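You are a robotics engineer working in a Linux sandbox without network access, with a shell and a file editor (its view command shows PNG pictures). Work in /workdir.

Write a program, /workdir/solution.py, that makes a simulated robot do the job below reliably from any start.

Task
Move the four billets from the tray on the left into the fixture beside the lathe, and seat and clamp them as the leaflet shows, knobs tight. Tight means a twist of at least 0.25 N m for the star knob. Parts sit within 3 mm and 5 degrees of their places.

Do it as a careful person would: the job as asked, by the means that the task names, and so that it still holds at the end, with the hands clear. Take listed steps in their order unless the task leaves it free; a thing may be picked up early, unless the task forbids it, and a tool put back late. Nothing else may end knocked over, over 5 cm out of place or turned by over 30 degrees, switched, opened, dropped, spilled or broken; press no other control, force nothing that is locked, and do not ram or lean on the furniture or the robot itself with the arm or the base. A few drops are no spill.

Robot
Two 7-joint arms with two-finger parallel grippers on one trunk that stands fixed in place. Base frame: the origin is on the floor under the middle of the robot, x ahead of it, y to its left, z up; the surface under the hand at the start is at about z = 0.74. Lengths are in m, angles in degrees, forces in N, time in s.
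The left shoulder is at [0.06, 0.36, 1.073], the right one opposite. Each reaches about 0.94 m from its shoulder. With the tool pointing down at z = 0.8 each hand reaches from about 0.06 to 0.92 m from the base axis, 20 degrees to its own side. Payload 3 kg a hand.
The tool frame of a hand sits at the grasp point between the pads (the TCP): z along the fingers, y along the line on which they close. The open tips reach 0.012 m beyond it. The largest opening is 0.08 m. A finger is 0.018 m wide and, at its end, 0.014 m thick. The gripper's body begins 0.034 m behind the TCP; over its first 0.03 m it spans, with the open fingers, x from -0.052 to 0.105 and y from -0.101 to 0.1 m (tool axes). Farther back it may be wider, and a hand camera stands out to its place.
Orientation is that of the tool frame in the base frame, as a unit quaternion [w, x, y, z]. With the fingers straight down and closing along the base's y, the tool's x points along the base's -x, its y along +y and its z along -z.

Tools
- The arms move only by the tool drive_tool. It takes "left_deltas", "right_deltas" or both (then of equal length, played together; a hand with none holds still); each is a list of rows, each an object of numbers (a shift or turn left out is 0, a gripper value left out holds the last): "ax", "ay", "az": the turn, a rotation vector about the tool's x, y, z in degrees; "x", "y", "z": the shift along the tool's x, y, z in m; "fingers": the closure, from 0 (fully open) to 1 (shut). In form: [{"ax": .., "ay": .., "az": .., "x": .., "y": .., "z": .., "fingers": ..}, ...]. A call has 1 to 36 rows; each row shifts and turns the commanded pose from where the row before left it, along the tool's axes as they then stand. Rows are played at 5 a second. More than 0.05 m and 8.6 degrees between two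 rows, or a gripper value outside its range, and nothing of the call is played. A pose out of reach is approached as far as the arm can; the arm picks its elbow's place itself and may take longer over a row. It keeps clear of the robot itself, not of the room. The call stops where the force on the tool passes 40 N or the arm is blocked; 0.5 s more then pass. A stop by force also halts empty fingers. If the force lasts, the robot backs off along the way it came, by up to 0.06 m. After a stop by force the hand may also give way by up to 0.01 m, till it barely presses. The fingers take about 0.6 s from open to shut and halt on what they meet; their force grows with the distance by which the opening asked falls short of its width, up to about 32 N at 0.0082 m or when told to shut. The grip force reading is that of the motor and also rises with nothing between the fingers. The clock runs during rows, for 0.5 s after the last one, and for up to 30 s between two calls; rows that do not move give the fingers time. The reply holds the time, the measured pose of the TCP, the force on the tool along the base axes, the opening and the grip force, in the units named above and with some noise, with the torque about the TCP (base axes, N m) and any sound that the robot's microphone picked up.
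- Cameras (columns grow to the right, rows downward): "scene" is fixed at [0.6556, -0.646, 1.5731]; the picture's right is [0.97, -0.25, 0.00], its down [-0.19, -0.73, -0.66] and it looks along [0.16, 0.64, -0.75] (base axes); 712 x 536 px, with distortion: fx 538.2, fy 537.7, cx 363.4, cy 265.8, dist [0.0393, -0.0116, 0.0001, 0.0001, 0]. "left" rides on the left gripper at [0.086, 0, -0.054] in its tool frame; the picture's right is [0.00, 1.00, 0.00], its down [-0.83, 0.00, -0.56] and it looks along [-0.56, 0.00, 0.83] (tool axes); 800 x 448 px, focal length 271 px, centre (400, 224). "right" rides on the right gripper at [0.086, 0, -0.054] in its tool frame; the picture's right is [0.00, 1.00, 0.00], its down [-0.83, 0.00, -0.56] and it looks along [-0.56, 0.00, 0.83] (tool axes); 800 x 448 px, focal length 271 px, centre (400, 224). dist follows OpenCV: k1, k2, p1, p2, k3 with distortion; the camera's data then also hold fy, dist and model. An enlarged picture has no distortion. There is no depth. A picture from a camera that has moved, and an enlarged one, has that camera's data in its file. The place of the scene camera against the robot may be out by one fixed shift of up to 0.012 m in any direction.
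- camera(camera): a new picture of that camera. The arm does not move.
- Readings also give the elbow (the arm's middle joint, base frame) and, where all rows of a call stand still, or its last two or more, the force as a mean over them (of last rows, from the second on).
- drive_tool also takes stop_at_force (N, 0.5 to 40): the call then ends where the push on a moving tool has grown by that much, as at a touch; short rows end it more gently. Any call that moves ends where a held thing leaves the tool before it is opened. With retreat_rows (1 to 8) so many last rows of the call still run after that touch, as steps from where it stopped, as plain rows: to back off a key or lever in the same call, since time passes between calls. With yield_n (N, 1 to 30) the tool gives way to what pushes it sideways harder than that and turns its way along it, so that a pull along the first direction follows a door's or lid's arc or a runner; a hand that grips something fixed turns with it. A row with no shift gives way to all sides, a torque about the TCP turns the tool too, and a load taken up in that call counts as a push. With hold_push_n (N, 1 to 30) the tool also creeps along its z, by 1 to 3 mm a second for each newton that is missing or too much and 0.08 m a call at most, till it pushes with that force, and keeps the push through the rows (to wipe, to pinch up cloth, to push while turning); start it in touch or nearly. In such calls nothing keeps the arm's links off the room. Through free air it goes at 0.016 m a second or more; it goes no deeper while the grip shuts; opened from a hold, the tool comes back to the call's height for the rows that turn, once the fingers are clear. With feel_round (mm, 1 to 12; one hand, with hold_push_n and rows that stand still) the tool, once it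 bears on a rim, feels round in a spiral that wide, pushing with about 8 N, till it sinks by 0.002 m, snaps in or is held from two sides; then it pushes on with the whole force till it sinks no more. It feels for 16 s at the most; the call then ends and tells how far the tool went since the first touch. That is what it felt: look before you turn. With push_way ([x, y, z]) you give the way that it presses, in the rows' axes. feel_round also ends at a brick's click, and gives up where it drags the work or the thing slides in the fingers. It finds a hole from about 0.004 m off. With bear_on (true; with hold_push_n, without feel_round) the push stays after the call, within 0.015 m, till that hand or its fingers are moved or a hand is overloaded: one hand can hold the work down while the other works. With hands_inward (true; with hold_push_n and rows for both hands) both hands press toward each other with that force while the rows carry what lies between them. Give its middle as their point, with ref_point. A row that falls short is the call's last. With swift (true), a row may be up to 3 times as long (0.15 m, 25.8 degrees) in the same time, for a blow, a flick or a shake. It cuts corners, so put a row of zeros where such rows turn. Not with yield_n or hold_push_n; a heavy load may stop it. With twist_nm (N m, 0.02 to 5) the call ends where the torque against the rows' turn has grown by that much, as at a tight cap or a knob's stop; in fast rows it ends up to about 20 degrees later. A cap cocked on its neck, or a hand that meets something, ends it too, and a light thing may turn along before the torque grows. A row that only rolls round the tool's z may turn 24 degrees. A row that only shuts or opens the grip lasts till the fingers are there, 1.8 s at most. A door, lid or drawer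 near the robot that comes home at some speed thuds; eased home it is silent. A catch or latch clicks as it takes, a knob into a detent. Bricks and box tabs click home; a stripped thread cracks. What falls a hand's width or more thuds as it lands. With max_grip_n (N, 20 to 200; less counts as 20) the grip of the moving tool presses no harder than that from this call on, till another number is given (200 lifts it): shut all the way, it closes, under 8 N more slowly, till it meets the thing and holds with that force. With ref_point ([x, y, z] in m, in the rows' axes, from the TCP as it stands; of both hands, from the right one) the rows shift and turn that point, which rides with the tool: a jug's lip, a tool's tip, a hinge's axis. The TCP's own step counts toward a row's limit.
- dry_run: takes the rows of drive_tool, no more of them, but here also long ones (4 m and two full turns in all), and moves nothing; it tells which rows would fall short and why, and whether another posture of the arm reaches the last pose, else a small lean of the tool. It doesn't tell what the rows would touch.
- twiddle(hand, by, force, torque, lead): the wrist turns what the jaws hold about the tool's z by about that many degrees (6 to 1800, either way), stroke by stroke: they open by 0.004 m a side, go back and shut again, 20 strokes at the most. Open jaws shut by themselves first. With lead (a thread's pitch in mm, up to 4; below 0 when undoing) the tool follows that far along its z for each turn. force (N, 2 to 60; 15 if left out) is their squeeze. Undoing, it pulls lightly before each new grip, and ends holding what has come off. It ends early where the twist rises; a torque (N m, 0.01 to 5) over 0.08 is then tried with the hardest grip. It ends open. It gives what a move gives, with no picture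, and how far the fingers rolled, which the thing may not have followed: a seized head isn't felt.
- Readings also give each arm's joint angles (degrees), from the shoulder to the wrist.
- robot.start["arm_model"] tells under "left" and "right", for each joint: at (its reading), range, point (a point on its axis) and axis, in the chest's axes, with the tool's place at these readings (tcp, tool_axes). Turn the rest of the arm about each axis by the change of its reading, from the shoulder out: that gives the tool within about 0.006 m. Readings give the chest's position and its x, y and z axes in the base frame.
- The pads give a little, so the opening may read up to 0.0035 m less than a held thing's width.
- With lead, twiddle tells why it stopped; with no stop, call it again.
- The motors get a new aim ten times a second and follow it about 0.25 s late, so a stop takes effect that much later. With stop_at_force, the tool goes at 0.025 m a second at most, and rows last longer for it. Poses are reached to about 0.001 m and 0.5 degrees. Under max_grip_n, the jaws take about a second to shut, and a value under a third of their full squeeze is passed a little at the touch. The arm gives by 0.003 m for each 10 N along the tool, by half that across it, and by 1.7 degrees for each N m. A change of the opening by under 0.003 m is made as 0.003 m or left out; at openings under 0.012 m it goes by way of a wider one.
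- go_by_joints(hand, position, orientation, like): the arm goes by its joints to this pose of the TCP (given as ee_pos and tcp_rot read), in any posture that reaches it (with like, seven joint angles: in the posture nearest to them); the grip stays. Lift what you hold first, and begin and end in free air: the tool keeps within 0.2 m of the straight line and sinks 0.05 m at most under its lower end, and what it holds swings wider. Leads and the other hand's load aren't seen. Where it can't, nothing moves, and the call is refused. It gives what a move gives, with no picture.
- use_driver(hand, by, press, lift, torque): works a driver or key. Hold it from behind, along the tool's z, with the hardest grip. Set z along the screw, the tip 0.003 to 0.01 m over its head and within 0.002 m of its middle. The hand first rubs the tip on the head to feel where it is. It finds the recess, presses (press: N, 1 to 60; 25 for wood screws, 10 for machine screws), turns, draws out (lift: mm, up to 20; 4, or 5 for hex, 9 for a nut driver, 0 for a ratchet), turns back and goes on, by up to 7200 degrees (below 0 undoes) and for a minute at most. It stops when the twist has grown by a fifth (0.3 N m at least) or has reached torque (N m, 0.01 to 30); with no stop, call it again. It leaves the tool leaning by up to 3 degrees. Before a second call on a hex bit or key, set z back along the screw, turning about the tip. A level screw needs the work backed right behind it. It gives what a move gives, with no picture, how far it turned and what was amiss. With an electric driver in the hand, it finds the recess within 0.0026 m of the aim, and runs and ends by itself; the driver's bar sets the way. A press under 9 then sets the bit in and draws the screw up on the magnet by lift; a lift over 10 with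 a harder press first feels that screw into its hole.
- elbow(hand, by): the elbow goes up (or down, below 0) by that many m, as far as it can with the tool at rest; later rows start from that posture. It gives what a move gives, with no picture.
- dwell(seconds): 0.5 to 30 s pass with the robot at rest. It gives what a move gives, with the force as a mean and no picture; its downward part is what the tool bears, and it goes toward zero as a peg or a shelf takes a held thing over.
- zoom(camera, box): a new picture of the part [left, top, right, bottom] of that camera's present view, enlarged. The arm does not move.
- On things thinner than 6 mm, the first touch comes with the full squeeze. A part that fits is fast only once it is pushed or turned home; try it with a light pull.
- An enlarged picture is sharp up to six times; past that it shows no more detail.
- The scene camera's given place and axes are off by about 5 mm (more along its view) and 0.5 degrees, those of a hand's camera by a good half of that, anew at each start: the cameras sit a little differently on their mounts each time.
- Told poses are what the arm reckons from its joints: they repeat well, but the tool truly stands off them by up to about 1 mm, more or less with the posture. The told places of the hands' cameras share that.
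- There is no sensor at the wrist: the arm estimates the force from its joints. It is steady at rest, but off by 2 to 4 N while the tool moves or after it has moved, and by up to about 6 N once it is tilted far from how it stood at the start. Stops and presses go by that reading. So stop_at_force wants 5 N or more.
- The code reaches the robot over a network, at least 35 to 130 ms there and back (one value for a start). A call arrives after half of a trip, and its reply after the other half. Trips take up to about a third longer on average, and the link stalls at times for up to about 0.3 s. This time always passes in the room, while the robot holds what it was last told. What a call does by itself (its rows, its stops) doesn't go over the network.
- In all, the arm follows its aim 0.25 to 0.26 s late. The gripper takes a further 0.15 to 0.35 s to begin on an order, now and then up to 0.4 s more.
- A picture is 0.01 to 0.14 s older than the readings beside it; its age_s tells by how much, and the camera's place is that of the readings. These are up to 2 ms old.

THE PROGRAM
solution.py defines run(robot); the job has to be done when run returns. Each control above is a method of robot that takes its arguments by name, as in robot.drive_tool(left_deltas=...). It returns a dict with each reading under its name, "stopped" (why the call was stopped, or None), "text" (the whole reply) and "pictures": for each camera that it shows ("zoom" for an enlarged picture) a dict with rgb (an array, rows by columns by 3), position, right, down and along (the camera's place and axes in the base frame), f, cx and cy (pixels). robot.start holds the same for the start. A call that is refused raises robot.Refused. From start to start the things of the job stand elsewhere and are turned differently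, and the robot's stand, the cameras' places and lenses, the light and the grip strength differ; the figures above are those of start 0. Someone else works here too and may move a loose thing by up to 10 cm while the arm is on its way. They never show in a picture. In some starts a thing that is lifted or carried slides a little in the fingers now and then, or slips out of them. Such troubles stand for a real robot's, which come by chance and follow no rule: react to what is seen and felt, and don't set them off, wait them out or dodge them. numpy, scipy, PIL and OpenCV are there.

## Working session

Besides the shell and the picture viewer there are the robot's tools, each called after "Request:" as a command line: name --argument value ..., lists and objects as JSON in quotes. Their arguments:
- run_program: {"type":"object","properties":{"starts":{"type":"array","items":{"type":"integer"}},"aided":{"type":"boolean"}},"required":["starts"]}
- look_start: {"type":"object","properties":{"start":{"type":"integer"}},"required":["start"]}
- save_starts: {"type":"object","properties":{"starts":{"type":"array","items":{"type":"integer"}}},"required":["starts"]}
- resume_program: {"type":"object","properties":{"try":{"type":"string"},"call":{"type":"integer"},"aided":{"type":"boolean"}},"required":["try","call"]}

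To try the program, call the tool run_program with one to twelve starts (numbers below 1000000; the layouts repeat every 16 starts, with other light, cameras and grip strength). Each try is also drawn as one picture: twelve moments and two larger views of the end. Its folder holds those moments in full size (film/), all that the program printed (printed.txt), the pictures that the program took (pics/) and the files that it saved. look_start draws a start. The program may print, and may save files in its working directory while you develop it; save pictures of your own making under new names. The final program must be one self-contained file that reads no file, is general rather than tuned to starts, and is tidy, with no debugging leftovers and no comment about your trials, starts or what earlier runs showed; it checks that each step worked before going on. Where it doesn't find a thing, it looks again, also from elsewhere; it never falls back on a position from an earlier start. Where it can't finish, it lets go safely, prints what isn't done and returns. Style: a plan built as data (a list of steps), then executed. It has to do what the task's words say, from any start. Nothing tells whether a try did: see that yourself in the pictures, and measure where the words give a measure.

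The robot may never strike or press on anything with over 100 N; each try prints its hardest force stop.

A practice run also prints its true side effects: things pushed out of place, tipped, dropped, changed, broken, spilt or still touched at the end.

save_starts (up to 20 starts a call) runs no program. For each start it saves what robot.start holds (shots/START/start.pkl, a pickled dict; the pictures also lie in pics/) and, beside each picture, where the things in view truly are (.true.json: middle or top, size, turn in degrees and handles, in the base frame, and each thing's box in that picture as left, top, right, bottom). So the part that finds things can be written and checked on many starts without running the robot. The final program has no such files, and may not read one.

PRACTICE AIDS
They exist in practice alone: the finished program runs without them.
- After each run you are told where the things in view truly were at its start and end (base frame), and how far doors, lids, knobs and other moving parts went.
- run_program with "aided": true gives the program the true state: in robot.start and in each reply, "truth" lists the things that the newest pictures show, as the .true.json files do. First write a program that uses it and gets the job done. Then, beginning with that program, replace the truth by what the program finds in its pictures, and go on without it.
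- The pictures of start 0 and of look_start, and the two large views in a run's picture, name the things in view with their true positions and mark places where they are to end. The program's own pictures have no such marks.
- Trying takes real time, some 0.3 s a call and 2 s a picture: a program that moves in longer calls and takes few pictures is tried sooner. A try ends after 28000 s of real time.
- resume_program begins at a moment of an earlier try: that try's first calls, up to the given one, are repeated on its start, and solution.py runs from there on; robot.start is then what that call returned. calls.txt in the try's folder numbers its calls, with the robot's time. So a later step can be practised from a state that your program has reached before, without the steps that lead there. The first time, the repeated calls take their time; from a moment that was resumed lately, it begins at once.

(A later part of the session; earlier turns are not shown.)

```bash
cd /workdir; ls; cat build.sh; wc -l src/*.py; cat src/a_core.py src/b_shapes.py src/c_plan.py
```

```text
build.sh
pics
runs
shots
solution.py
src
start0
tmp
#!/bin/bash
# build.sh [dev]  -> solution.py
cd /workdir
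cat src/?_*.py > solution.py
if [ "$1" = dev ]; then cat tmp/devwrap.py >> solution.py; fi
python -c "import ast;ast.parse(open('solution.py').read())"; wc -l solution.py
   92 src/a_core.py
  143 src/b_shapes.py
   98 src/c_plan.py
  168 src/d_vision.py
  188 src/e_arm.py
  191 src/f_bench.py
  103 src/g_moves.py
  283 src/h_job.py
 1266 total
import itertools
from dataclasses import dataclass

import cv2
import numpy as np
from scipy.optimize import least_squares
from scipy.spatial.distance import cdist
from scipy.spatial.transform import Rotation


class Trouble(Exception):
    """An attempt did not work; the scene has to be looked at again."""


# ---------------------------------------------------------------- poses

UP = np.array([0.0, 0.0, 1.0])


def frame(position=(0, 0, 0), heading=0.0, tilt=0.0, roll=0.0):
    """A pose as a 4 x 4 matrix. A positive tilt swings the frame's underside ahead."""
    pose = np.eye(4)
    pose[:3, :3] = Rotation.from_euler("ZYX", [heading, -tilt, roll], degrees=True).as_matrix()
    pose[:3, 3] = position
    return pose


def angles(poses):
    """Heading, tilt and roll of a pose, or of each of many."""
    ahead = poses[..., :3, 0]
    return np.degrees([np.arctan2(ahead[..., 1], ahead[..., 0]), np.arcsin(np.clip(ahead[..., 2], -1, 1)),
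                       np.arctan2(poses[..., 2, 1], poses[..., 2, 2])])


def moved(pose, shift=(0, 0, 0), turn=(0, 0, 0)):
    """A pose after a shift and a turn (a rotation vector in degrees) about its own origin."""
    result = pose.copy()
    result[:3, :3] = Rotation.from_rotvec(turn, degrees=True).as_matrix() @ pose[:3, :3]
    result[:3, 3] += shift
    return result


def turn_of(pose):
    return Rotation.from_matrix(pose[:3, :3]).as_rotvec(degrees=True)


def raised(pose, by):
    return moved(pose, by * UP)


def apply(pose, points):
    return np.asarray(points) @ pose[:3, :3].T + pose[:3, 3]


def inverse(pose):
    return np.linalg.inv(pose)


def unit(vectors):
    return vectors / np.linalg.norm(vectors, axis=-1, keepdims=True)


def distance(a, b):
    return float(np.linalg.norm(a[:3, 3] - b[:3, 3]))


def lean(pose):
    """Degrees by which a pose is off upright."""
    return float(np.degrees(np.arccos(np.clip(pose[2, 2], -1, 1))))


def bearing(vectors):
    return np.degrees(np.arctan2(vectors[..., 1], vectors[..., 0]))


def wrapped(angle, period=360.0):
    return (angle + period / 2) % period - period / 2


def steps(reach, step):
    """Values from minus to plus a reach."""
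    return np.arange(-round(reach / step), round(reach / step) + 1) * step


def grid(xs, ys, zs=(0.0,)):
    return np.array(list(itertools.product(xs, ys, zs)))


def first(pair):
    return pair[0]


# ---------------------------------------------------------------- solids
# A convex solid is given by how far it reaches along each of these directions.

FACETS = unit(np.array([way for way in itertools.product((-1, 0, 1), repeat=3) if any(way)]))


def hull(points):
    return (points @ FACETS.T).max(-2)


def gaps(solids, pose, points):
    """Distance of each point from the nearest of the solids, which stand at a pose."""
    reach = np.float32(FACETS @ pose[:3, :3].T @ (points - pose[:3, 3]).T)
    return (reach - np.float32(solids)[..., None]).max(1).min(0)


def hidden(solids, pose, eye, points):
    """Which points the solids, standing at a pose, hide from an eye."""
    reach = apply(inverse(pose), np.vstack([eye, points])) @ FACETS.T
    way = reach[0] - reach[1:] + 1e-12
    cut = (solids[:, None] - reach[1:]) / way
    return (np.where(way < 0, cut, 0).max(2) < np.where(way > 0, cut, 1).min(2)).any(0)


# ---------------------------------------------------------------- shapes

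def ring(radius, count=36):
    turn = np.arange(count) * 2 * np.pi / count
    return np.c_[np.cos(turn), np.sin(turn), np.zeros(count)] * np.reshape(radius, (-1, 1))


def polygon(corners, spacing):
    """An outline through corners (x, y) that are listed anticlockwise."""
    corners = np.c_[corners, np.zeros(len(corners))]
    return np.vstack([np.linspace(a, b, int(np.linalg.norm(b - a) / spacing) + 1, endpoint=False)
                      for a, b in zip(corners, np.roll(corners, -1, 0))])


def slab(length, width, corner, spacing):
    """The outline of a rectangle with its corners cut off."""
    x, y = length / 2, width / 2
    half = np.array([(x - corner, -y), (x, corner - y), (x, y - corner), (x - corner, y)])
    return polygon(np.vstack([half, -half]), spacing)


class Tier:
    """An outline (or a mere axis), swept along a profile of (outset, height) corners in mm from the top down."""

    def __init__(self, profile, outline=None, at=(0, 0, 0), solid=True):
        self.axis = np.array(at) if outline is None else None
        outline = (ring(1e-6) if outline is None else outline) + at
        ahead = np.roll(outline, -1, 0)
        along, middle = unit(ahead - outline), (ahead + outline) / 2
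        outward = np.cross(along, UP)
        profile = np.array(profile) / 1000
        rims = [middle + outset * outward + height * UP for outset, height in profile]
        faces = [unit(out * UP - rise * outward) for out, rise in np.diff(profile, axis=0)]
        self.creases = np.vstack([np.stack([rim, along, above, below], 1)
                                  for rim, above, below in zip(rims[1:], faces, faces[1:])])
        widest = profile[profile[:, 0] == profile[:, 0].max()]
        self.barrel = (widest[0, 0], widest[0, 1], widest[-1, 1]) if solid and self.axis is not None else None
        self.solid = hull(np.vstack(rims)) if solid else None
        self.skin = np.vstack([np.stack([a + (b - a) * (k + 0.5) / count, face], 1)[::2]
                               for a, b, face in zip(rims, rims[1:], faces)
                               for count in [int(np.linalg.norm(b[0] - a[0]) / 0.008) + 1] for k in range(count)])

    def edges(self, eye):
        """Points and directions of the creases and outlines that are turned toward an eye."""
        points, along, above, below = self.creases.transpose(1, 0, 2)
        facing = np.maximum(((eye - points) * above).sum(1), ((eye - points) * below).sum(1)) > 0
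        points, along = points[facing], along[facing]
        if self.barrel:
            radius, top, bottom = self.barrel
            toward = (eye - self.axis) * [1, 1, 0]
            near = radius / np.linalg.norm(toward)
            if near < 1:
                heights = np.arange(top - 0.001, bottom, -0.002)
                sides = [self.axis + radius * (near * unit(toward) + side * np.cross(UP, unit(toward)))
                         for side in np.sqrt(1 - near ** 2) * np.array([1, -1])]
                lines = np.array([side + height * UP for side in sides for height in heights])
                points, along = np.vstack([points, lines]), np.vstack([along, np.tile(UP, (len(lines), 1))])
        return points, along


class Shape:
    """A rigid thing made of tiers; its origin is the middle of its top face."""

    def __init__(self, *tiers):
        self.tiers = tiers
        self.solids = np.array([tier.solid for tier in tiers if tier.solid is not None])
        self.skin, self.normals = np.vstack([tier.skin for tier in tiers if tier.solid is not None]).transpose(1, 0, 2)

    def edges(self, pose, eye):
        """Points and directions, in the shape's own frame, of the edges that an eye can see."""
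        eye = apply(inverse(pose), eye)
        found = []
        for tier in self.tiers:
            points, along = tier.edges(eye)
            cores = [other.solid - (0.003 if other is tier else 0.0003) for other in self.tiers if other.solid is not None]
            seen = ~hidden(np.array(cores), np.eye(4), eye, points)
            found.append(np.stack([points[seen], along[seen]]))
        return np.concatenate(found, 1)


def hole(radius, at=(0, 0, 0)):
    return Tier([(radius, -1), (radius, 0), (radius + 1, 0)], at=at, solid=False)


def bush(bore):
    return Shape(Tier([(bore, -5), (bore, -1.5), (bore + 1.5, 0), (25, 0), (26, -1), (26, -10), (22, -10)]),
                 Tier([(22, -10), (22, -27), (21, -28), (bore, -28), (bore, -23)]))


def billet(radius, length):
    end = [(7, -5), (7, -1), (8, 0), (radius - 1, 0), (radius, -1)]
    return Shape(Tier(end + [(outset, -length - height) for outset, height in reversed(end)]))


def strap():
    return Shape(Tier([(-11, 0), (0, 0), (0, -14), (-11, -14)], slab(0.128, 0.024, 0.004, 0.004)),
                 Tier([(4.4, -5), (4.4, -1), (5.4, 0), (7, 0)], solid=False),
                 *[Tier([(6, -14), (6, -21), (0, -21)], at=(x, 0, 0)) for x in (-0.048, 0.048)])


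def knob():
    star = ring(0.0185 + 0.0015 * np.sin(np.arange(48) * np.pi / 4), 48)
    return Shape(Tier([(-12, 0), (0, 0), (0, -15), (-6, -15)], star), hole(4.4),
                 Tier([(11, -15), (11, -27), (4.4, -27), (4.4, -22)]))


POCKETS = {"far left": (0.048, 0.05), "near left": (-0.048, 0.05),
           "far right": (0.048, -0.05), "near right": (-0.048, -0.05)}
STUDS = {"left": (0.0, 0.05, 0.083), "right": (0.0, -0.05, 0.0705)}
PLATE = (0.180, 0.210, 0.030)
ARROW = np.array([(-0.086, -0.012), (-0.066, 0.0), (-0.086, 0.012)])
FIXTURE = Shape(
    Tier([(-80, 0), (0, 0), (0, -30)], slab(*PLATE[:2], 0.008, 0.005)),
    Tier([(-1, 0), (0, 0), (1, 0)], polygon(ARROW, 0.002), solid=False),
    *[Tier([(22.3, -5), (22.3, -1), (23.3, 0), (25, 0)], at=(*at, 0), solid=False) for at in POCKETS.values()],
    *[hole(6.5, at) for at in grid((-0.022, 0.022), (-0.092, 0.092))],
    *[Tier([(0, 0), (4, 0), (4, -1000 * at[2])], at=at) for at in STUDS.values()])


# ---------------------------------------------------------------- the parts and the plan

class Grip:
    """A width between the jaws, and the hand's poses on a part at every tilt about the line on which they close."""

    def __init__(self, width, depth, along=0.0, roll=0, back=0.0):
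        self.width, self.depth = width, depth
        self.holds = np.array([frame((along, 0, -depth), roll=roll) @ frame(tilt=tilt) @ frame(back * UP)
                               for tilt in range(-180, 180, 2)])


@dataclass(eq=False)
class Part:
    name: str
    shape: Shape
    colour: tuple  # ranges of hue, saturation and value
    grips: tuple  # the usual one first
    turns: np.ndarray  # those that leave it the same to the jaws
    period: int  # degrees of turn after which it looks the same; 0 if it is round
    travel: float  # from first meeting its place to being seated
    drop: float  # it is let go this far above its seat
    stands: tuple  # how far above the bench it may be, as laid out first
    falls: tuple  # postures in which it may lie after a fall


def turns(spacing):
    return np.array([frame(heading=heading) for heading in range(0, 360, spacing)])


BLACK = ((-180, 180), (0.0, 1.0), (0.0, 0.34))
BRONZE = ((18, 41), (0.45, 1.0), (0.15, 3.0))
BRASS = ((35, 75), (0.43, 1.0), (0.15, 3.0))
RED = ((-20, 16), (0.4, 1.0), (0.25, 3.0))
PALE = ((-180, 180), (0.0, 0.22), (0.32, 3.0))
WOOD = np.array([0.50, 0.445, 0.335])
BACK = 0.005  # a grip with the fingertips keeps a slanting hand off the bench
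UPRIGHT, ASLANT, LYING, INVERTED = (frame(tilt=tilt) for tilt in (0, 78, 90, 180))


def bush_part(name, bore, colour):
    return Part(name, bush(bore), colour, (Grip(0.052, -0.002), Grip(0.052, 0.005, back=BACK), Grip(0.044, 0.023, back=BACK)), turns(15), period=0,
                travel=0.018, drop=0.004, stands=(0.0,), falls=(ASLANT, LYING, INVERTED))


def billet_part(name, radius, length, colour):
    width, middle = radius / 500, length / 2000
    grips = (Grip(width, 0.008), Grip(width, 0.013, back=BACK), Grip(width, middle, back=BACK),
             Grip(2 * middle, middle, roll=90))
    end_for_end = np.vstack([turns(15), frame((0, 0, -2 * middle), tilt=180) @ turns(15)])
    return Part(name, billet(radius, length), colour, grips, end_for_end, period=0,
                travel=0.029, drop=0.001, stands=(0.002,), falls=(LYING, ASLANT))


BLACK_BUSH = bush_part("black seat bush", 18.3, BLACK)
BRONZE_BUSH = bush_part("bronze seat bush", 15.3, BRONZE)
LONG_BILLET = billet_part("long aluminium billet", 18, 75, PALE)
SHORT_BILLET = billet_part("short brass billet", 15, 62, BRASS)
STRAP = Part("strap clamp", strap(), BLACK, (Grip(0.024, 0.005),), turns(180), period=180,
             travel=0.027, drop=0.001, stands=(0.009, 0.0, 0.015), falls=(LYING, *(frame(roll=roll) for roll in (49, 90, 180))))
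KNOB = Part("star knob", knob(), RED, (Grip(0.038, 0.006), Grip(0.038, 0.0075, back=BACK), Grip(0.022, 0.025, back=BACK)), turns(30), period=60,
            travel=0.0055, drop=0.0, stands=(0.0,), falls=(LYING, LYING @ frame(heading=30), INVERTED))
PARTS = (KNOB, BRONZE_BUSH, BLACK_BUSH, SHORT_BILLET, LONG_BILLET, STRAP)


@dataclass
class Step:
    action: str
    part: Part
    place: str
    height: float  # of the part's top face above the fixture's plate, once the step is done

    def __str__(self):
        return f"{self.action} the {self.place} {self.part.name}"

    def seat(self, fixture):
        return fixture @ frame((*{**POCKETS, **STUDS}[self.place][:2], self.height))


PLAN = [
    Step("seat", BLACK_BUSH, "far left", 0.010),
    Step("seat", BLACK_BUSH, "near left", 0.010),
    Step("seat", BRONZE_BUSH, "far right", 0.010),
    Step("seat", BRONZE_BUSH, "near right", 0.010),
    Step("seat", LONG_BILLET, "far left", 0.056),
    Step("seat", LONG_BILLET, "near left", 0.056),
    Step("seat", SHORT_BILLET, "far right", 0.043),
    Step("seat", SHORT_BILLET, "near right", 0.043),
    Step("seat", STRAP, "left", 0.0705),
    Step("seat", STRAP, "right", 0.0575),
    Step("seat", KNOB, "left", 0.1045),
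    Step("tighten", KNOB, "left", 0.0975),
    Step("seat", KNOB, "right", 0.092),
    Step("tighten", KNOB, "right", 0.0845),
]
STROKES, STROKE, STROKE_LEAD, STROKE_TILT = 30, 120, 0.0005, 12  # by which a knob is run down its stud
SURE_TWIST, AMPLE_TWIST = 0.42, 0.6  # N m; they exceed the 0.25 that counts as tight by more than a reading errs
```

```bash
cd /workdir; cat src/d_vision.py src/e_arm.py
```

```text
# ---------------------------------------------------------------- seeing

FAINT = 0.25  # the least slope of the root of brightness, per pixel, that counts as an edge
LIKELY = 0.56  # the least likeness at which a thing counts as seen
CHANCE = 0.35  # the likeness that wrong poses get by chance
PATCH = 0.0015
FIXTURE_SPREAD, MOUNT_SPREAD = [0.01, 0.01, 0.01, 0, 0, 3], [0.004, 0.004, 0.004, 1, 1, 1]


class Picture:
    """A hand camera's picture. Screens are (solids, pose) pairs that may hide what is looked for."""

    def __init__(self, shot, mount, balance, screen):
        self.told = frame(shot["position"])
        axes = np.transpose([shot["right"], shot["down"], shot["along"]])
        self.told[:3, :3] = Rotation.from_matrix(axes).as_matrix()
        self.mount, self.balance, self.screen = mount, balance, screen
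        self.focal, self.centre = float(shot["f"]), np.float32([shot["cx"], shot["cy"]]) - 0.5
        self.rgb = cv2.GaussianBlur(np.float32(shot["rgb"]), (0, 0), 0.8)
        across, down = (cv2.Scharr(np.sqrt(self.rgb + 4), -1, k, 1 - k, scale=1 / 32) for k in (1, 0))
        moments = np.stack([across ** 2 - down ** 2, 2 * across * down, across ** 2 + down ** 2], 2).sum(3)
        moments = cv2.GaussianBlur(moments, (0, 0), 1.0)
        self.grain = moments[..., :2] / (moments[..., 2:] + FAINT ** 2)

    @property
    def eye(self):
        return (self.told @ self.mount)[:3, 3]

    def project(self, points, shifts=None):
        """The pixels of points; with shifts, a row of them for each shift."""
        camera = self.told @ self.mount
        local = (points - camera[:3, 3]) @ camera[:3, :3]
        if shifts is not None:
            local = np.float32(local) + np.float32(shifts @ camera[:3, :3])[:, None]
        return self.centre + self.focal * local[..., :2] / np.maximum(local[..., 2:], 1e-3)

    def shows(self, points, screens):
        pixels = self.project(points)
        seen = ((pixels > 2) & (pixels < np.array(self.rgb.shape[1::-1]) - 3)).all(1)
        for solids, pose in [self.screen, *screens]:
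            seen[seen] = ~hidden(solids + 0.0015, pose, self.eye, points[seen])
        return seen

    @staticmethod
    def sample(image, pixels):
        shaped = np.float32(pixels).reshape(-1, pixels.shape[-2], 2)
        return cv2.remap(image, shaped, None, cv2.INTER_LINEAR).reshape(*pixels.shape[:-1], -1)

    def colours(self, points):
        return self.sample(self.rgb, self.project(points)) * self.balance

    def has(self, colour, points):
        """At which points the picture has a colour."""
        hsv = cv2.cvtColor(np.float32(self.colours(points)).reshape(1, -1, 3), cv2.COLOR_RGB2HSV).reshape(points.shape)
        hsv[..., 0] = wrapped(hsv[..., 0])
        low, high = np.transpose(colour)
        return ((hsv >= low) & (hsv <= high)).all(-1)

    def edges(self, shape, pose, screens):
        """The shape's edge points that should show, one to a patch of pixels, and their normals in the picture."""
        points, along = shape.edges(pose, self.eye)
        seen = self.shows(apply(pose, points), screens)
        points, along = points[seen & (seen.mean() > 0.3)], along[seen & (seen.mean() > 0.3)]
        pixels = self.project(apply(pose, points))
        run = self.project(apply(pose, points + 1e-4 * along)) - pixels
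        patch = self.focal * PATCH / np.linalg.norm(pose[:3, 3] - self.eye)
        _, apart = np.unique(pixels // patch @ [1, 10000], return_index=True)
        return points[apart], unit(run[apart, ::-1] * [1, -1])

    def agreement(self, shape, pose, screens, shifts=np.zeros((1, 3)), most=1000):
        """For each shift of the pose, from 0 to 1, how well the picture's edges run along the shape's at each point."""
        points, normals = self.edges(shape, pose, screens)
        if not len(points):
            return None
        some = slice(None, None, len(points) // most + 1)
        grain = self.sample(self.grain, self.project(apply(pose, points[some]), shifts))
        across, down = np.float32(normals[some].T)
        return np.maximum(grain[..., 0] * (across ** 2 - down ** 2) + grain[..., 1] * (2 * across * down), 0)

    def match(self, shape, pose, screens, window):
        """Pairs the shape's edge points with the picture's edges within a window (m) of them."""
        points, normals = self.edges(shape, pose, screens)
        if not len(points):
            return points, normals, normals
        scale = self.focal / np.linalg.norm(pose[:3, 3] - self.eye)
        span = max(window * scale, 1.5)
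        offsets = steps(span + 1, 0.5)
        pixels = self.project(apply(pose, points))
        tones = self.sample(self.rgb, pixels[:, None] + offsets[:, None] * normals[:, None])
        tones /= 2 * np.sqrt(tones.mean(1, keepdims=True) + 4)
        slope = np.linalg.norm(tones[:, 2:] - tones[:, :-2], axis=2)
        before, peak, after, offsets = slope[:, :-2], slope[:, 1:-1], slope[:, 2:], offsets[2:-2]
        merit = peak / (peak + 3 * FAINT) * np.exp(-(offsets / span) ** 2)
        merit *= (peak > before) & (peak >= after) & (peak > FAINT)
        rows = np.flatnonzero(merit.max(1) > 0)
        best = (rows, merit[rows].argmax(1))
        offset = offsets[best[1]] + (before[best] - after[best]) / (before[best] + after[best] - 2 * peak[best]) / 4
        return points[rows], pixels[rows] + offset[:, None] * normals[rows], normals[rows] / scale


def likeness(pictures, shape, pose, screens):
    """How like the shape the pictures that show its pose are, from 0 to 1; None if none does."""
    scores = [each.mean() for picture in pictures if (each := picture.agreement(shape, pose, screens)) is not None]
    return float(np.mean(scores)) if scores else None


def fit(pictures, shape, pose, screens, spread, windows=(0.002, 0.0012, 0.0008, 0.0005), axes=np.eye(3)):
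    """The pose at which a shape fits the pictures best. The spread tells how far its shift (m) along the axes and its
    turn (degrees) about them may be off; with six more values the mount of the pictures' camera is corrected too."""
    mount = pictures[0].mount

    def suppose(values):
        change = values * spread
        for picture in pictures if len(spread) > 6 else ():
            picture.mount = mount @ moved(np.eye(4), change[6:9], change[9:])
        return moved(pose, axes @ change[:3], axes @ change[3:6])

    def misses(values):
        guess = suppose(values)
        return np.concatenate([values] + [((picture.project(apply(guess, points)) - pixels) * normals).sum(1) / 0.0005
                                          for picture, (points, pixels, normals) in zip(pictures, matches)])

    values = np.zeros(len(spread))
    for window in windows:
        matches = [picture.match(shape, suppose(values), screens, window) for picture in pictures]
        values = least_squares(misses, values, bounds=(-1, 1), loss="cauchy", f_scale=window / 0.0015, max_nfev=6).x
    return suppose(values)


def locate(picture, shape, poses, shifts, screens, spread, axes=np.eye(3)):
    """Tries every shift of every pose and fits the most promising; gives the likeness and the pose
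    of the one that explains the most edges."""
    def best_shift(pose, shifts):
        each = picture.agreement(shape, pose, screens, shifts)
        evidence = [-np.inf] if each is None else (each - CHANCE).sum(1)
        return max(evidence), moved(pose, shifts[np.argmax(evidence)])

    guesses = sorted((best_shift(pose, shifts @ axes.T) for pose in poses), key=first, reverse=True)[:3]
    fits = [best_shift(fit([picture], shape, pose, screens, spread, axes=axes), np.zeros((1, 3))) for _, pose in guesses]
    _, pose = max(fits, key=first, default=(0, np.eye(4)))
    return likeness([picture], shape, pose, screens) or 0.0, pose


def find_fixture(picture, height):
    """Tries the fixture's shape round each small red patch that may be its arrow; None if it fits nowhere."""
    xs, ys = picture.eye[0] + steps(0.5, 0.003), picture.eye[1] + steps(0.5, 0.003)
    cells = grid(xs, ys, [height]).reshape(len(xs), len(ys), 3)
    red = np.uint8(picture.has(RED, cells))
    _, _, sizes, middles = cv2.connectedComponentsWithStats(red)
    arrow = frame((*ARROW.mean(0), 0))
    poses = [frame(cells[round(row), round(column)], heading) @ inverse(arrow)
             for size, (column, row) in zip(sizes[1:, 4], middles[1:]) if 8 < size < 60 for heading in range(0, 360, 3)]
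    score, pose = locate(picture, FIXTURE, poses, grid(*[steps(0.004, 0.002)] * 2), [], FIXTURE_SPREAD)
    return pose if score > LIKELY else None


def reconcile(pictures, rough):
    """The fixture's pose on which one camera's pictures agree, once its mount is corrected in them."""
    shifts = grid(*[steps(0.018, 0.002)] * 2, steps(0.012, 0.004))
    apart = [(picture, *locate(picture, FIXTURE, [rough], shifts, [], FIXTURE_SPREAD)) for picture in pictures]
    rows = [np.c_[np.eye(3), -picture.told[:3, :3], pose[:3, 3] - rough[:3, 3]] for picture, score, pose in apart if score > LIKELY]
    system = np.vstack(rows + [0.1 * np.eye(6, 7)])
    errors = np.linalg.lstsq(system[:, :6], system[:, 6], rcond=None)[0]
    pictures[0].mount = frame(errors[3:])
    return fit(pictures, FIXTURE, moved(rough, errors[:3]), [], FIXTURE_SPREAD + MOUNT_SPREAD,
               (0.004, 0.003, 0.002, 0.001, 0.001))


# ---------------------------------------------------------------- arms
# Hand poses use the tool frame turned over: z runs up the wrist and the camera looks toward x.

FLIP = np.diag([-1.0, 1.0, -1.0, 1.0])
OPENING = 0.08
CAMERA, SIGHT = np.array([-0.086, 0, 0.054]), np.array([0.56, 0, -0.83])
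SPIRAL = [0.0005 * np.sqrt(k) * np.array([np.cos(2.4 * k), np.sin(2.4 * k), 0]) for k in range(24)]
WRIST_BACK, WRIST_ASIDE, WRIST_RADIUS, ARM_LENGTH = 0.207, 0.088, 0.06, 0.7193


class Hand:
    """The room that a hand takes up at an opening."""

    BODY = [  # x, y and z ranges
        ((-0.0185, 0.0185), (-0.103, 0.103), (0.035, 0.115)),
        ((-0.032, 0.032), (-0.032, 0.032), (0.094, 0.115)),  # flange
        ((-0.060, 0.060), (-0.085, 0.085), (0.112, 0.200)),  # last link
        ((0.018, 0.053), (-0.017, 0.017), (0.046, 0.084)),  # box opposite the camera
        ((-0.060, -0.030), (-0.007, 0.007), (0.079, 0.102)),  # camera stalk
        ((-0.090, -0.060), (-0.007, 0.007), (0.068, 0.092)),
        ((-0.112, -0.075), (-0.014, 0.014), (0.049, 0.085)),  # camera
    ]
    FINGER = [  # y counts outward from the pad's face
        ((-0.0095, 0.0095), (0.000, 0.015), (-0.0108, 0.009)),
        ((-0.0105, 0.0105), (0.004, 0.022), (0.009, 0.018)),
        ((-0.0110, 0.0110), (0.008, 0.027), (0.018, 0.036)),
    ]

    def __init__(self, opening):
        fingers = [(xs, side * (opening / 2 + np.array(ys)), zs) for xs, ys, zs in self.FINGER for side in (1, -1)]
        corners = np.array([grid(*box) for box in fingers + self.BODY])
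        self.solids, self.skin = hull(corners), np.vstack(corners)
        self.in_view = self.solids[:len(fingers) + 1]


class Arm:
    """Moves one arm through absolute hand poses and takes its camera's pictures."""

    def __init__(self, robot, name):
        self.robot, self.name, self.reading = robot, name, robot.start
        self.side = 1 if name == "left" else -1
        model = robot.start["arm_model"][name]
        self.shoulder = np.add(robot.start["chest position"], model["point"][1])
        self.middle = self.side * np.mean(model["range"][6])
        self.rest = frame(self.shoulder + (0.42, 0.08 * self.side, -0.03))
        self.pose, self.trim = self.measured(), np.eye(4)  # the motors aim at the pose, corrected by the trim
        self.mount, self.balance = np.eye(4), np.full(3, 1 / 255)
        self.fixture = None  # as this arm reckons it
        self.load = None  # the move whose thing is in the jaws

    def read(self, what):
        return self.reading[f"{self.name}_{what}"]

    def measured(self):
        pose = frame(self.read("ee_pos"))
        pose[:3, :3] = Rotation.from_quat(np.roll(self.read("tcp_rot"), -1)).as_matrix()
        return pose @ FLIP

    def start_afresh(self):
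        self.pose, self.trim = self.measured(), np.eye(4)

    def picture(self, shot):
        return Picture(shot, self.mount, self.balance, (Hand(self.read("grip_width")).in_view, self.measured()))

    def look(self):
        return self.picture(self.robot.camera(camera=self.name)["pictures"][self.name])

    def wrist(self, poses):
        """Where the wrist is when the arm reaches for a pose as directly as it can."""
        up = poses[..., :3, 2]
        behind = poses[..., :3, 3] + WRIST_BACK * up
        aside = behind - self.shoulder
        return behind - WRIST_ASIDE * unit(aside - (aside * up).sum(-1, keepdims=True) * up)

    def slack(self, poses):
        """The reach that is left at a pose."""
        return ARM_LENGTH - np.linalg.norm(self.wrist(poses) - self.shoulder, axis=-1)

    def twist(self, poses):
        """Degrees between the last joint at a pose and the middle of its range."""
        return wrapped(bearing(poses[..., :3, 0]) - bearing(poses[..., :3, 3] - self.shoulder) - self.middle)

    def comfort(self, poses):
        """From 0 to 1: how easily the arm takes up a pose."""
        _, tilt, roll = angles(poses)
        outward = unit((poses[..., :3, 3] - self.shoulder) * [1, 1, 0])
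        twist = abs(self.twist(poses)) + np.degrees(abs(np.cross(poses[..., :3, 2], outward)[..., 2]))
        ease = np.minimum(np.sqrt(np.maximum(self.slack(poses), 0) / 0.025), (158 - twist) / 40).clip(0, 1)
        return ease * (abs(roll) < 12) * (-62 < tilt) * (tilt < 46) * (1 - abs(tilt) / 150 - twist / 1500)

    def drawn_in(self, pose, by):
        return moved(pose, by * unit((self.shoulder - pose[:3, 3]) * [1, 1, 0]))

    def viewpoint(self, target, away, swing, tilt):
        """A pose from which the camera looks at a target, as far as the arm reaches."""
        pose = frame((0, 0, 0), bearing(target - self.shoulder) + swing * self.side, tilt)
        pose[:3, 3] = target - apply(pose, CAMERA + away * SIGHT)
        while self.slack(pose) < 0.03:
            pose = self.drawn_in(pose, 0.01)
        return pose

    def line(self, start, goal, shift, turn=8.0):
        """Poses from start to goal, so far apart at most, turning the way that the wrist allows."""
        before, after = angles(start), angles(goal)
        swing = self.twist(goal) - self.twist(start)
        after[0] = before[0] + swing + wrapped(after[0] - before[0] - swing)
        way = goal[:3, 3] - start[:3, 3]
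        count = int(np.ceil(max(np.linalg.norm(way) / shift, np.linalg.norm(after - before) / turn, 1e-6)))
        return [frame(start[:3, 3] + way * share, *(before + (after - before) * share))
                for share in np.arange(1, count + 1) / count]

    def drive(self, rows, **options):
        self.reading = self.robot.drive_tool(**{f"{self.name}_deltas": rows}, **options)
        return self.reading["stopped"]

    def follow(self, poses, **options):
        """Plays the poses; tells why the arm stopped short, if it did."""
        tool = self.trim @ FLIP
        for begin in range(0, len(poses), 36):
            batch, rows = poses[begin:begin + 36], []
            for before, after in zip([self.pose] + batch, batch):
                step = inverse(before @ tool) @ after @ tool
                rows.append(dict(zip(("x", "y", "z", "ax", "ay", "az"), map(float, [*step[:3, 3], *turn_of(step)]))))
            if stopped := self.drive(rows, **options):
                self.start_afresh()
                return stopped
            self.pose = batch[-1]
        return None

    def travel(self, *legs):
        """Goes through free air to one pose after another, each at its speed, easing off at each."""
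        for legs in (legs, legs[-1:]):
            poses, before = [], self.pose
            for corner, speed in legs:
                if not np.allclose(before, corner, atol=1e-5):
                    leg = self.line(before, corner, speed / 5)
                    poses += leg[:-1] + self.line(([before] + leg)[-2], corner, speed / 10, 4.0) + [corner]
                    before = corner
            if stopped := self.follow(poses):
                raise Trouble(f"the {self.name} arm {stopped}")
            if distance(self.pose, self.measured()) < 0.004:
                return
            self.start_afresh()
        raise Trouble(f"the {self.name} arm fell short")

    def settle(self, goal):
        """Takes up a nearby pose as exactly as the arm can."""
        for _ in range(3):
            self.travel((goal, 0.04))
            miss = inverse(self.pose) @ self.measured()
            if np.linalg.norm(miss[:3, 3]) < 0.0004 and np.linalg.norm(turn_of(miss)) < 0.35:
                return
            correction = moved(np.eye(4), 0.7 * miss[:3, 3], 0.7 * turn_of(miss))
            self.pose, self.trim = self.pose @ correction, inverse(correction) @ self.trim

    def feel(self, goal, force):
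        """Goes slowly toward a pose until it meets this force; gives the way that is left."""
        self.follow(self.line(self.pose, goal, 0.004), stop_at_force=force)
        return distance(self.measured(), goal)

    def ease_down(self, goal):
        """Lowers the hand in short steps and feels round where the held part catches; tells whether it got there."""
        aside = np.zeros(3)
        for pose in self.line(self.pose, goal, 0.0025):
            for probe in SPIRAL:
                if self.follow([moved(pose, aside + probe)]):
                    return False
                if self.measured()[2, 3] < max(pose[2, 3] + 0.0015, goal[2, 3] + 0.0025):
                    aside += probe
                    break
            else:
                return False
        return True

    def set_fingers(self, opening):
        self.drive([{"fingers": float(np.clip(1 - opening / OPENING, 0, 1))}] * 2)
        return self.read("grip_width")

    def pull_up(self, goal, idle):
        """Turns the hand toward a pose bit by bit until the twist on it is ample; gives the greatest that it felt."""
        twist = 0.0
        for pose in self.line(self.pose, goal, 0.01, 3.0):
            if twist > AMPLE_TWIST or self.follow([pose]):
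                break
            twist = max(twist, self.read("moment")[2] - idle)
        return twist
```

```bash
cd /workdir; cat src/f_bench.py src/g_moves.py
```

```text
# ---------------------------------------------------------------- the bench

CELL, TILE, SIGHT_RANGE = 0.006, 0.06, 0.55
AMPLE = 0.016  # more room than this is not measured
LOW_CLUTTER = 0.02  # the height of tray rims and the like
BOARD_SLOPE, BOARD_HEIGHT = 2.8, 0.27  # of the standing leaflet


@dataclass(eq=False)
class Thing:
    part: Part
    pose: np.ndarray
    seated: bool = False

    @property
    def skin(self):
        return apply(self.pose, self.part.shape.skin)


def spins(part):
    """Turns about its own axis that the jaws don't tell apart, though a picture does."""
    return turns(15)[:4] if part is KNOB else [UPRIGHT]


def unspun(part, pose, like):
    """A measured pose, turned about the part's own axis to be like another, where the jaws don't mind that turn."""
    return pose if part is STRAP else pose @ frame(heading=-bearing((inverse(like) @ pose)[:3, 0]))


def looseness(part, level):
    """How far the fit of a part may stray from where it is thought to be."""
    tip = 0 if level else 8
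    return [0.005, 0.005, 0.004, tip, tip, 8 if part.period or tip else 0]


class Bench:
    """What is known of the bench: the fixture, the parts, and where the top is bare."""

    def __init__(self, fixture):
        self.fixture, self.things, self.bumps = fixture, [], []
        self.level = fixture[2, 3] - PLATE[2]
        xs, ys = fixture[0, 3] + steps(0.3, CELL), fixture[1, 3] + steps(0.6, CELL)
        self.cells = grid(xs, ys, [self.level]).reshape(len(xs), len(ys), 3)
        self.seen, self.bare, self.pale = np.zeros((3, len(xs), len(ys)), bool)
        self.clutter = self.boards = np.zeros((0, 3))

    def others(self, thing):
        return [other for other in self.things if other is not thing]

    def screens(self, but=None):
        return [(FIXTURE.solids, self.fixture)] + [(thing.part.shape.solids, thing.pose) for thing in self.others(but)]

    def obstacles(self, but=None):
        return np.vstack([apply(self.fixture, FIXTURE.skin), self.boards, *self.bumps] + [thing.skin for thing in self.others(but)])

    def missing(self, part):
        needed = sum(step.action == "seat" and step.part is part for step in PLAN)
        return needed - sum(thing.part is part for thing in self.things)

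    def resting(self, part, spot, posture=UPRIGHT):
        """The pose of a part that lies on the bench, or on the fixture, with its middle over a spot."""
        skin = apply(posture, part.shape.skin)
        on_plate = (np.abs(apply(inverse(self.fixture), spot)[:2]) < np.array(PLATE[:2]) / 2).all()
        middle = (skin.min(0) + skin.max(0)) / 2
        return moved(posture, (*(spot - middle)[:2], self.level + on_plate * PLATE[2] - skin[:, 2].min()))

    def coloured(self, pictures, part, pose):
        """Whether the upward faces of a part at a pose have its colour in any of the pictures."""
        faces = apply(pose, part.shape.skin[part.shape.normals @ pose[2, :3] > 0.6])
        seen = [(picture, faces[picture.shows(faces, self.screens())]) for picture in pictures]
        return any(len(points) > 5 and picture.has(part.colour, points).mean() > 0.4 for picture, points in seen)

    def places(self, picture, part, posture, stand):
        """Poses of a part in a posture, each with the shifts at which the picture has something of its colour."""
        shifts, probes = grid(*[steps(TILE / 2, 0.002)] * 2), ring(part.grips[0].width / 2 - 0.003, 8)
        spots = apply(self.fixture, grid(steps(0.24, TILE), steps(0.54, TILE)))
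        period = part.period if abs(posture[2, 2]) > 0.99 else 360
        for spot in spots[np.linalg.norm(spots - picture.eye, axis=1) < SIGHT_RANGE]:
            crown = (*spot[:2], stand + apply(self.resting(part, spot, posture), part.shape.skin)[:, 2].max())
            likely = shifts[picture.has(part.colour, crown + shifts[:, None] + probes).mean(1) > 0.3]
            likely = likely[picture.shows(crown + likely, self.screens()[1:])]
            for heading in range(0, period or 1, 6) if len(likely) else ():
                yield raised(self.resting(part, spot, frame(heading=heading) @ posture), stand), likely

    def seats(self, part):
        """Poses of a part that has fallen into one of its seats or stuck there, each with a few shifts."""
        shifts = grid(*[steps(0.004, 0.002)] * 2, np.arange(0, part.travel + 0.002, 0.002))
        for step, (tilt, roll), spin in itertools.product(PLAN, grid(*[steps(6, 6)] * 2)[:, :2], spins(part)):
            if step.part is part:
                yield step.seat(self.fixture) @ frame(tilt=tilt, roll=roll) @ spin, shifts

    def search(self, pictures, part, places, level):
        """Adds the missing parts of a kind that the pictures show at any of the places given for each."""
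        guesses, tried = [], []
        for picture in pictures if self.missing(part) else ():
            for pose, shifts in places(picture):
                each = picture.agreement(part.shape, pose, [], shifts, most=70)
                scores = np.zeros(1) if each is None else each.mean(1)
                guesses += [(scores[best], moved(pose, shifts[best])) for best in np.argsort(-scores)[:9]
                            if scores[best] > max(0.85 * scores.max(), 0.7 * LIKELY)]
        for _, pose in sorted(guesses, key=first, reverse=True):
            if not self.missing(part) or len(tried) > 20:
                return
            if self.vacant(part, pose) and not any(np.allclose(pose, other, atol=0.006) for other in tried):
                tried.append(pose)
                pose = fit(pictures, part.shape, pose, self.screens(), looseness(part, level))
                score = likeness(pictures, part.shape, pose, self.screens()) or 0
                if score > LIKELY and self.vacant(part, pose) and self.coloured(pictures, part, pose):
                    self.things.append(Thing(part, pose))

    def vacant(self, part, pose):
        core = apply(pose, part.shape.skin.mean(0, keepdims=True))
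        return all(gaps(solids, at, core) > 0.004 for solids, at in self.screens()[1:])

    def take_stock(self, pictures, thorough):
        """Drops the loose parts that the pictures don't bear out, and looks for those that are missing."""
        for thing in [thing for thing in self.things if not thing.seated]:
            score = likeness(pictures, thing.part.shape, thing.pose, self.screens(thing))
            if score is not None and score < 0.8 * LIKELY:
                self.things.remove(thing)
        for part in PARTS:
            self.search(pictures, part, lambda picture: self.places(picture, part, UPRIGHT, part.stands[0]), level=True)
        for part in PARTS if thorough else ():
            ways = [(posture, stand) for posture in (UPRIGHT, *part.falls) for stand in part.stands]
            self.search(pictures, part, lambda picture: itertools.chain(
                self.seats(part), *[self.places(picture, part, *way) for way in ways]), level=False)

    def chart(self, pictures):
        """Marks where the pictures show bare wood, low clutter and standing boards."""
        cells = self.cells.reshape(-1, 3)
        seen, bare, pale = np.zeros((3, len(cells)), bool)
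        for picture in pictures:
            shown, tone = picture.shows(cells, self.screens()), picture.colours(cells) / WOOD + 1e-3
            seen |= shown
            bare |= shown & (tone.max(1) < 1.22 * tone.min(1)) & (tone.min(1) > 0.4) & (tone.max(1) < 1.6)
            pale |= shown & picture.has(PALE, cells)
        for known, news in ((self.seen, seen), (self.bare, bare), (self.pale, pale)):
            known.flat[seen] = news[seen]
        taken = cv2.morphologyEx(np.uint8(self.seen & ~self.bare), cv2.MORPH_OPEN, np.ones((2, 2)), anchor=(0, 0))
        rims = (cv2.dilate(taken, None) > 0) & (cv2.dilate(np.uint8(self.bare), None, iterations=2) > 0)
        self.clutter = self.cells[self.seen & ~self.bare & rims] + LOW_CLUTTER * UP
        board = cv2.morphologyEx(np.uint8(self.pale), cv2.MORPH_OPEN, np.ones((3, 3)))
        board = cv2.morphologyEx(board, cv2.MORPH_CLOSE, np.ones((11, 11)))
        inset = CELL * cv2.distanceTransform(board, cv2.DIST_L2, 5)
        self.boards = (self.cells + np.minimum(BOARD_SLOPE * inset, BOARD_HEIGHT)[..., None] * UP)[inset > 0.015]

    def free_spots(self, arms, but):
        """A few bare spots with room round them that both arms reach."""
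        cells = self.cells.reshape(-1, 3)
        room = CELL * cv2.distanceTransform(np.uint8(self.bare), cv2.DIST_L2, 5).ravel()
        for solids, pose in self.screens(but):
            room = np.minimum(room, gaps(solids, raised(pose, -0.01), cells))
        farthest = np.max([np.linalg.norm((cells - arm.shoulder)[:, :2], axis=1) for arm in arms], 0)
        merit = np.where(room > 0.04, 1 + np.minimum(room, 0.065) - 0.5 * np.maximum(farthest - 0.72, 0), 0)
        spots = []
        while len(spots) < 4 and merit.max() > 0:
            spots.append(cells[merit.argmax()])
            merit[np.linalg.norm(cells - spots[-1], axis=1) < 0.08] = 0
        return spots

    def gap(self, shape, pose, points):
        """The room between a shape at a pose and the nearest of these points or the bench."""
        skin = apply(pose, shape.skin)
        low, high = skin.min(0), skin.max(0)
        for axis in (2, 1, 0):
            points = points.compress((points[:, axis] > low[axis] - AMPLE) & (points[:, axis] < high[axis] + AMPLE), 0)
        return gaps(shape.solids, pose, points).min(initial=low[2] - self.level)

    def arm_gap(self, arm, hand, pose, points):
        wrist = arm.wrist(pose)
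        nearest = cdist([wrist], points).min(initial=wrist[2] - self.level)
        return min(self.gap(hand, pose, points), nearest - WRIST_RADIUS)

    def route(self, arm, goal):
        """Corners of a way up, across and down to a goal that stays in reach and clear of everything."""
        load = arm.load
        hand, points = Hand(arm.read("grip_width")), np.vstack([self.obstacles(load and load.thing), self.clutter])
        low, high = sorted((arm.pose[2, 3], goal[2, 3]))
        for height in [*np.arange(high, high + 0.25, 0.015), *np.arange(high - 0.015, low - 0.015, -0.015)]:
            start, end = (raised(pose, max(height - pose[2, 3], 0)) for pose in (arm.pose, goal))
            slack = max(min(arm.slack(start), arm.slack(end), 0.01) - 0.001, min(arm.slack(arm.pose) - 0.005, 0))
            for by in (0, 0.07, 0.14, 0.21):
                corners = [start, arm.drawn_in(start, by), arm.drawn_in(end, by), end]
                path = [start] + [pose for a, b in zip(corners, corners[1:]) for pose in arm.line(a, b, 0.015)]
                if (arm.slack(np.array(path)).min() > slack
                        and all(self.arm_gap(arm, hand, pose, points) > 0.015 for pose in path)
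                        and all(self.gap(load.thing.part.shape, pose @ load.held, points) > 0.015 for pose in path if load)):
                    return corners + [goal]
        raise Trouble(f"the {arm.name} arm has no free way")


# ---------------------------------------------------------------- choosing how to move a part

SPARE_TO_TAKE, SPARE_TO_LET_GO = 0.014, 0.008  # opening of the jaws beyond a part's width
SET_DOWN_GAP = 0.002
GOOD_ENOUGH = 0.12, 0.025, 0.01  # the merit that ends the search for a way with no stopover, with one and with two
DETOUR = 0.35  # what a stopover leaves of the merit


@dataclass
class Move:
    merit: float
    arm: Arm
    thing: Thing
    width: float  # between the jaws
    held: np.ndarray  # the part's pose in the hand
    start: np.ndarray  # the part's pose where it is taken,
    target: np.ndarray  # where it is let go,
    rest: np.ndarray  # and where it comes to rest
    final: bool


def stances(part, pose, holds):
    """The hand's poses on a part: for each hold, one for each of the part's turns."""
    if 3 < lean(pose) < 177 and not part.period or 45 < lean(pose) < 135 and part is KNOB:
        pose = pose @ frame(heading=bearing(pose[2, :3]))
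    return pose @ part.turns @ holds[:, None]


def ample(gap):
    """From 0 to 1: how easily a hand gets by with this much room."""
    return np.clip((gap - 0.0005) / 0.008, 0, 1)


def promise(bench, arm, hand, poses):
    """The merit that hand poses would have on a bare bench."""
    return arm.comfort(poses) * ample((poses[..., 2, :3] @ hand.skin.T).min(-1) + poses[..., 2, 3] - bench.level)


def best_stance(bench, arm, hand, poses, points, to_beat=0.0):
    """The merit and the pose of the best of these hand poses for reach and for room."""
    bounds, best = promise(bench, arm, hand, poses), (0.0, None)
    for index in np.argsort(-bounds):
        if bounds[index] <= max(best[0], to_beat):
            break
        pose = poses[index]
        merit = min(bounds[index], arm.comfort(pose) * ample(bench.arm_gap(arm, hand, pose, points)))
        if merit > best[0]:
            best = max(best, (merit * np.clip(bench.gap(hand, pose, bench.clutter) / 0.004, 0.1, 1), pose), key=first)
    return best


def best_move(bench, arms, thing, ends, final):
    """The best move of a thing, given a target and a rest for each arm; None if there is none."""
    part, best = thing.part, None
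    without = bench.obstacles(thing)
    everything = np.vstack([without, thing.skin])
    for grip, (arm, (target, rest)) in itertools.product(part.grips[:1] if final else part.grips, zip(arms, ends)):
        picks, puts = stances(part, thing.pose, grip.holds), stances(part, target, grip.holds)
        taking, leaving = Hand(grip.width + SPARE_TO_TAKE), Hand(grip.width + SPARE_TO_LET_GO)
        bounds = promise(bench, arm, taking, picks).max(1) * promise(bench, arm, leaving, puts).max(1)
        for index in np.argsort(-bounds):
            if bounds[index] <= merit_of(best):
                break
            take, pick = best_stance(bench, arm, taking, picks[index], everything, merit_of(best))
            if take > merit_of(best):
                leave, put = best_stance(bench, arm, leaving, puts[index], without, merit_of(best) / take)
                if take * leave > merit_of(best):
                    held = inverse(grip.holds[index])
                    best = Move(take * leave, arm, thing, grip.width, held, pick @ held, put @ held, rest, final)
    return best


def stopovers(bench, arms, thing, lying):
    """Targets on the bench from which a thing may be taken anew, each with the pose in which it comes to rest."""
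    part = thing.part
    postures = [(turn @ LYING, turn @ part.falls[0]) for turn in turns(45)] if lying else [(UPRIGHT, UPRIGHT)]
    return [(raised(bench.resting(part, spot, held), SET_DOWN_GAP), bench.resting(part, spot, free))
            for spot in bench.free_spots(arms, thing) for held, free in postures]


def next_move(bench, arms, things, seats, stops=2):
    """The move that brings one of these things to a seat, or else the first move of a way there; None if there is none."""
    ends = [(raised(seat, things[0].part.drop), seat) for seat in seats]
    best = max((best_move(bench, arms, thing, ends, final=True) for thing in things), key=merit_of)
    for later_stops, thing in itertools.product(range(stops), things):
        if best and (best.merit > GOOD_ENOUGH[later_stops] or later_stops and lean(best.start) < 45):
            break
        for end in stopovers(bench, arms, thing, lying=later_stops):
            move = best_move(bench, arms, thing, [end] * len(arms), final=False)
            if DETOUR * merit_of(move) > merit_of(best):
                laid_out, thing.pose = thing.pose, move.rest
                move.merit *= DETOUR * merit_of(next_move(bench, arms, [thing], seats, later_stops))
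                thing.pose = laid_out
                best = max(best, move, key=merit_of)
                if best is move and move.merit > GOOD_ENOUGH[later_stops + 1]:
                    break
    return best if merit_of(best) else None


def merit_of(move):
    return move.merit if move else 0.0
```

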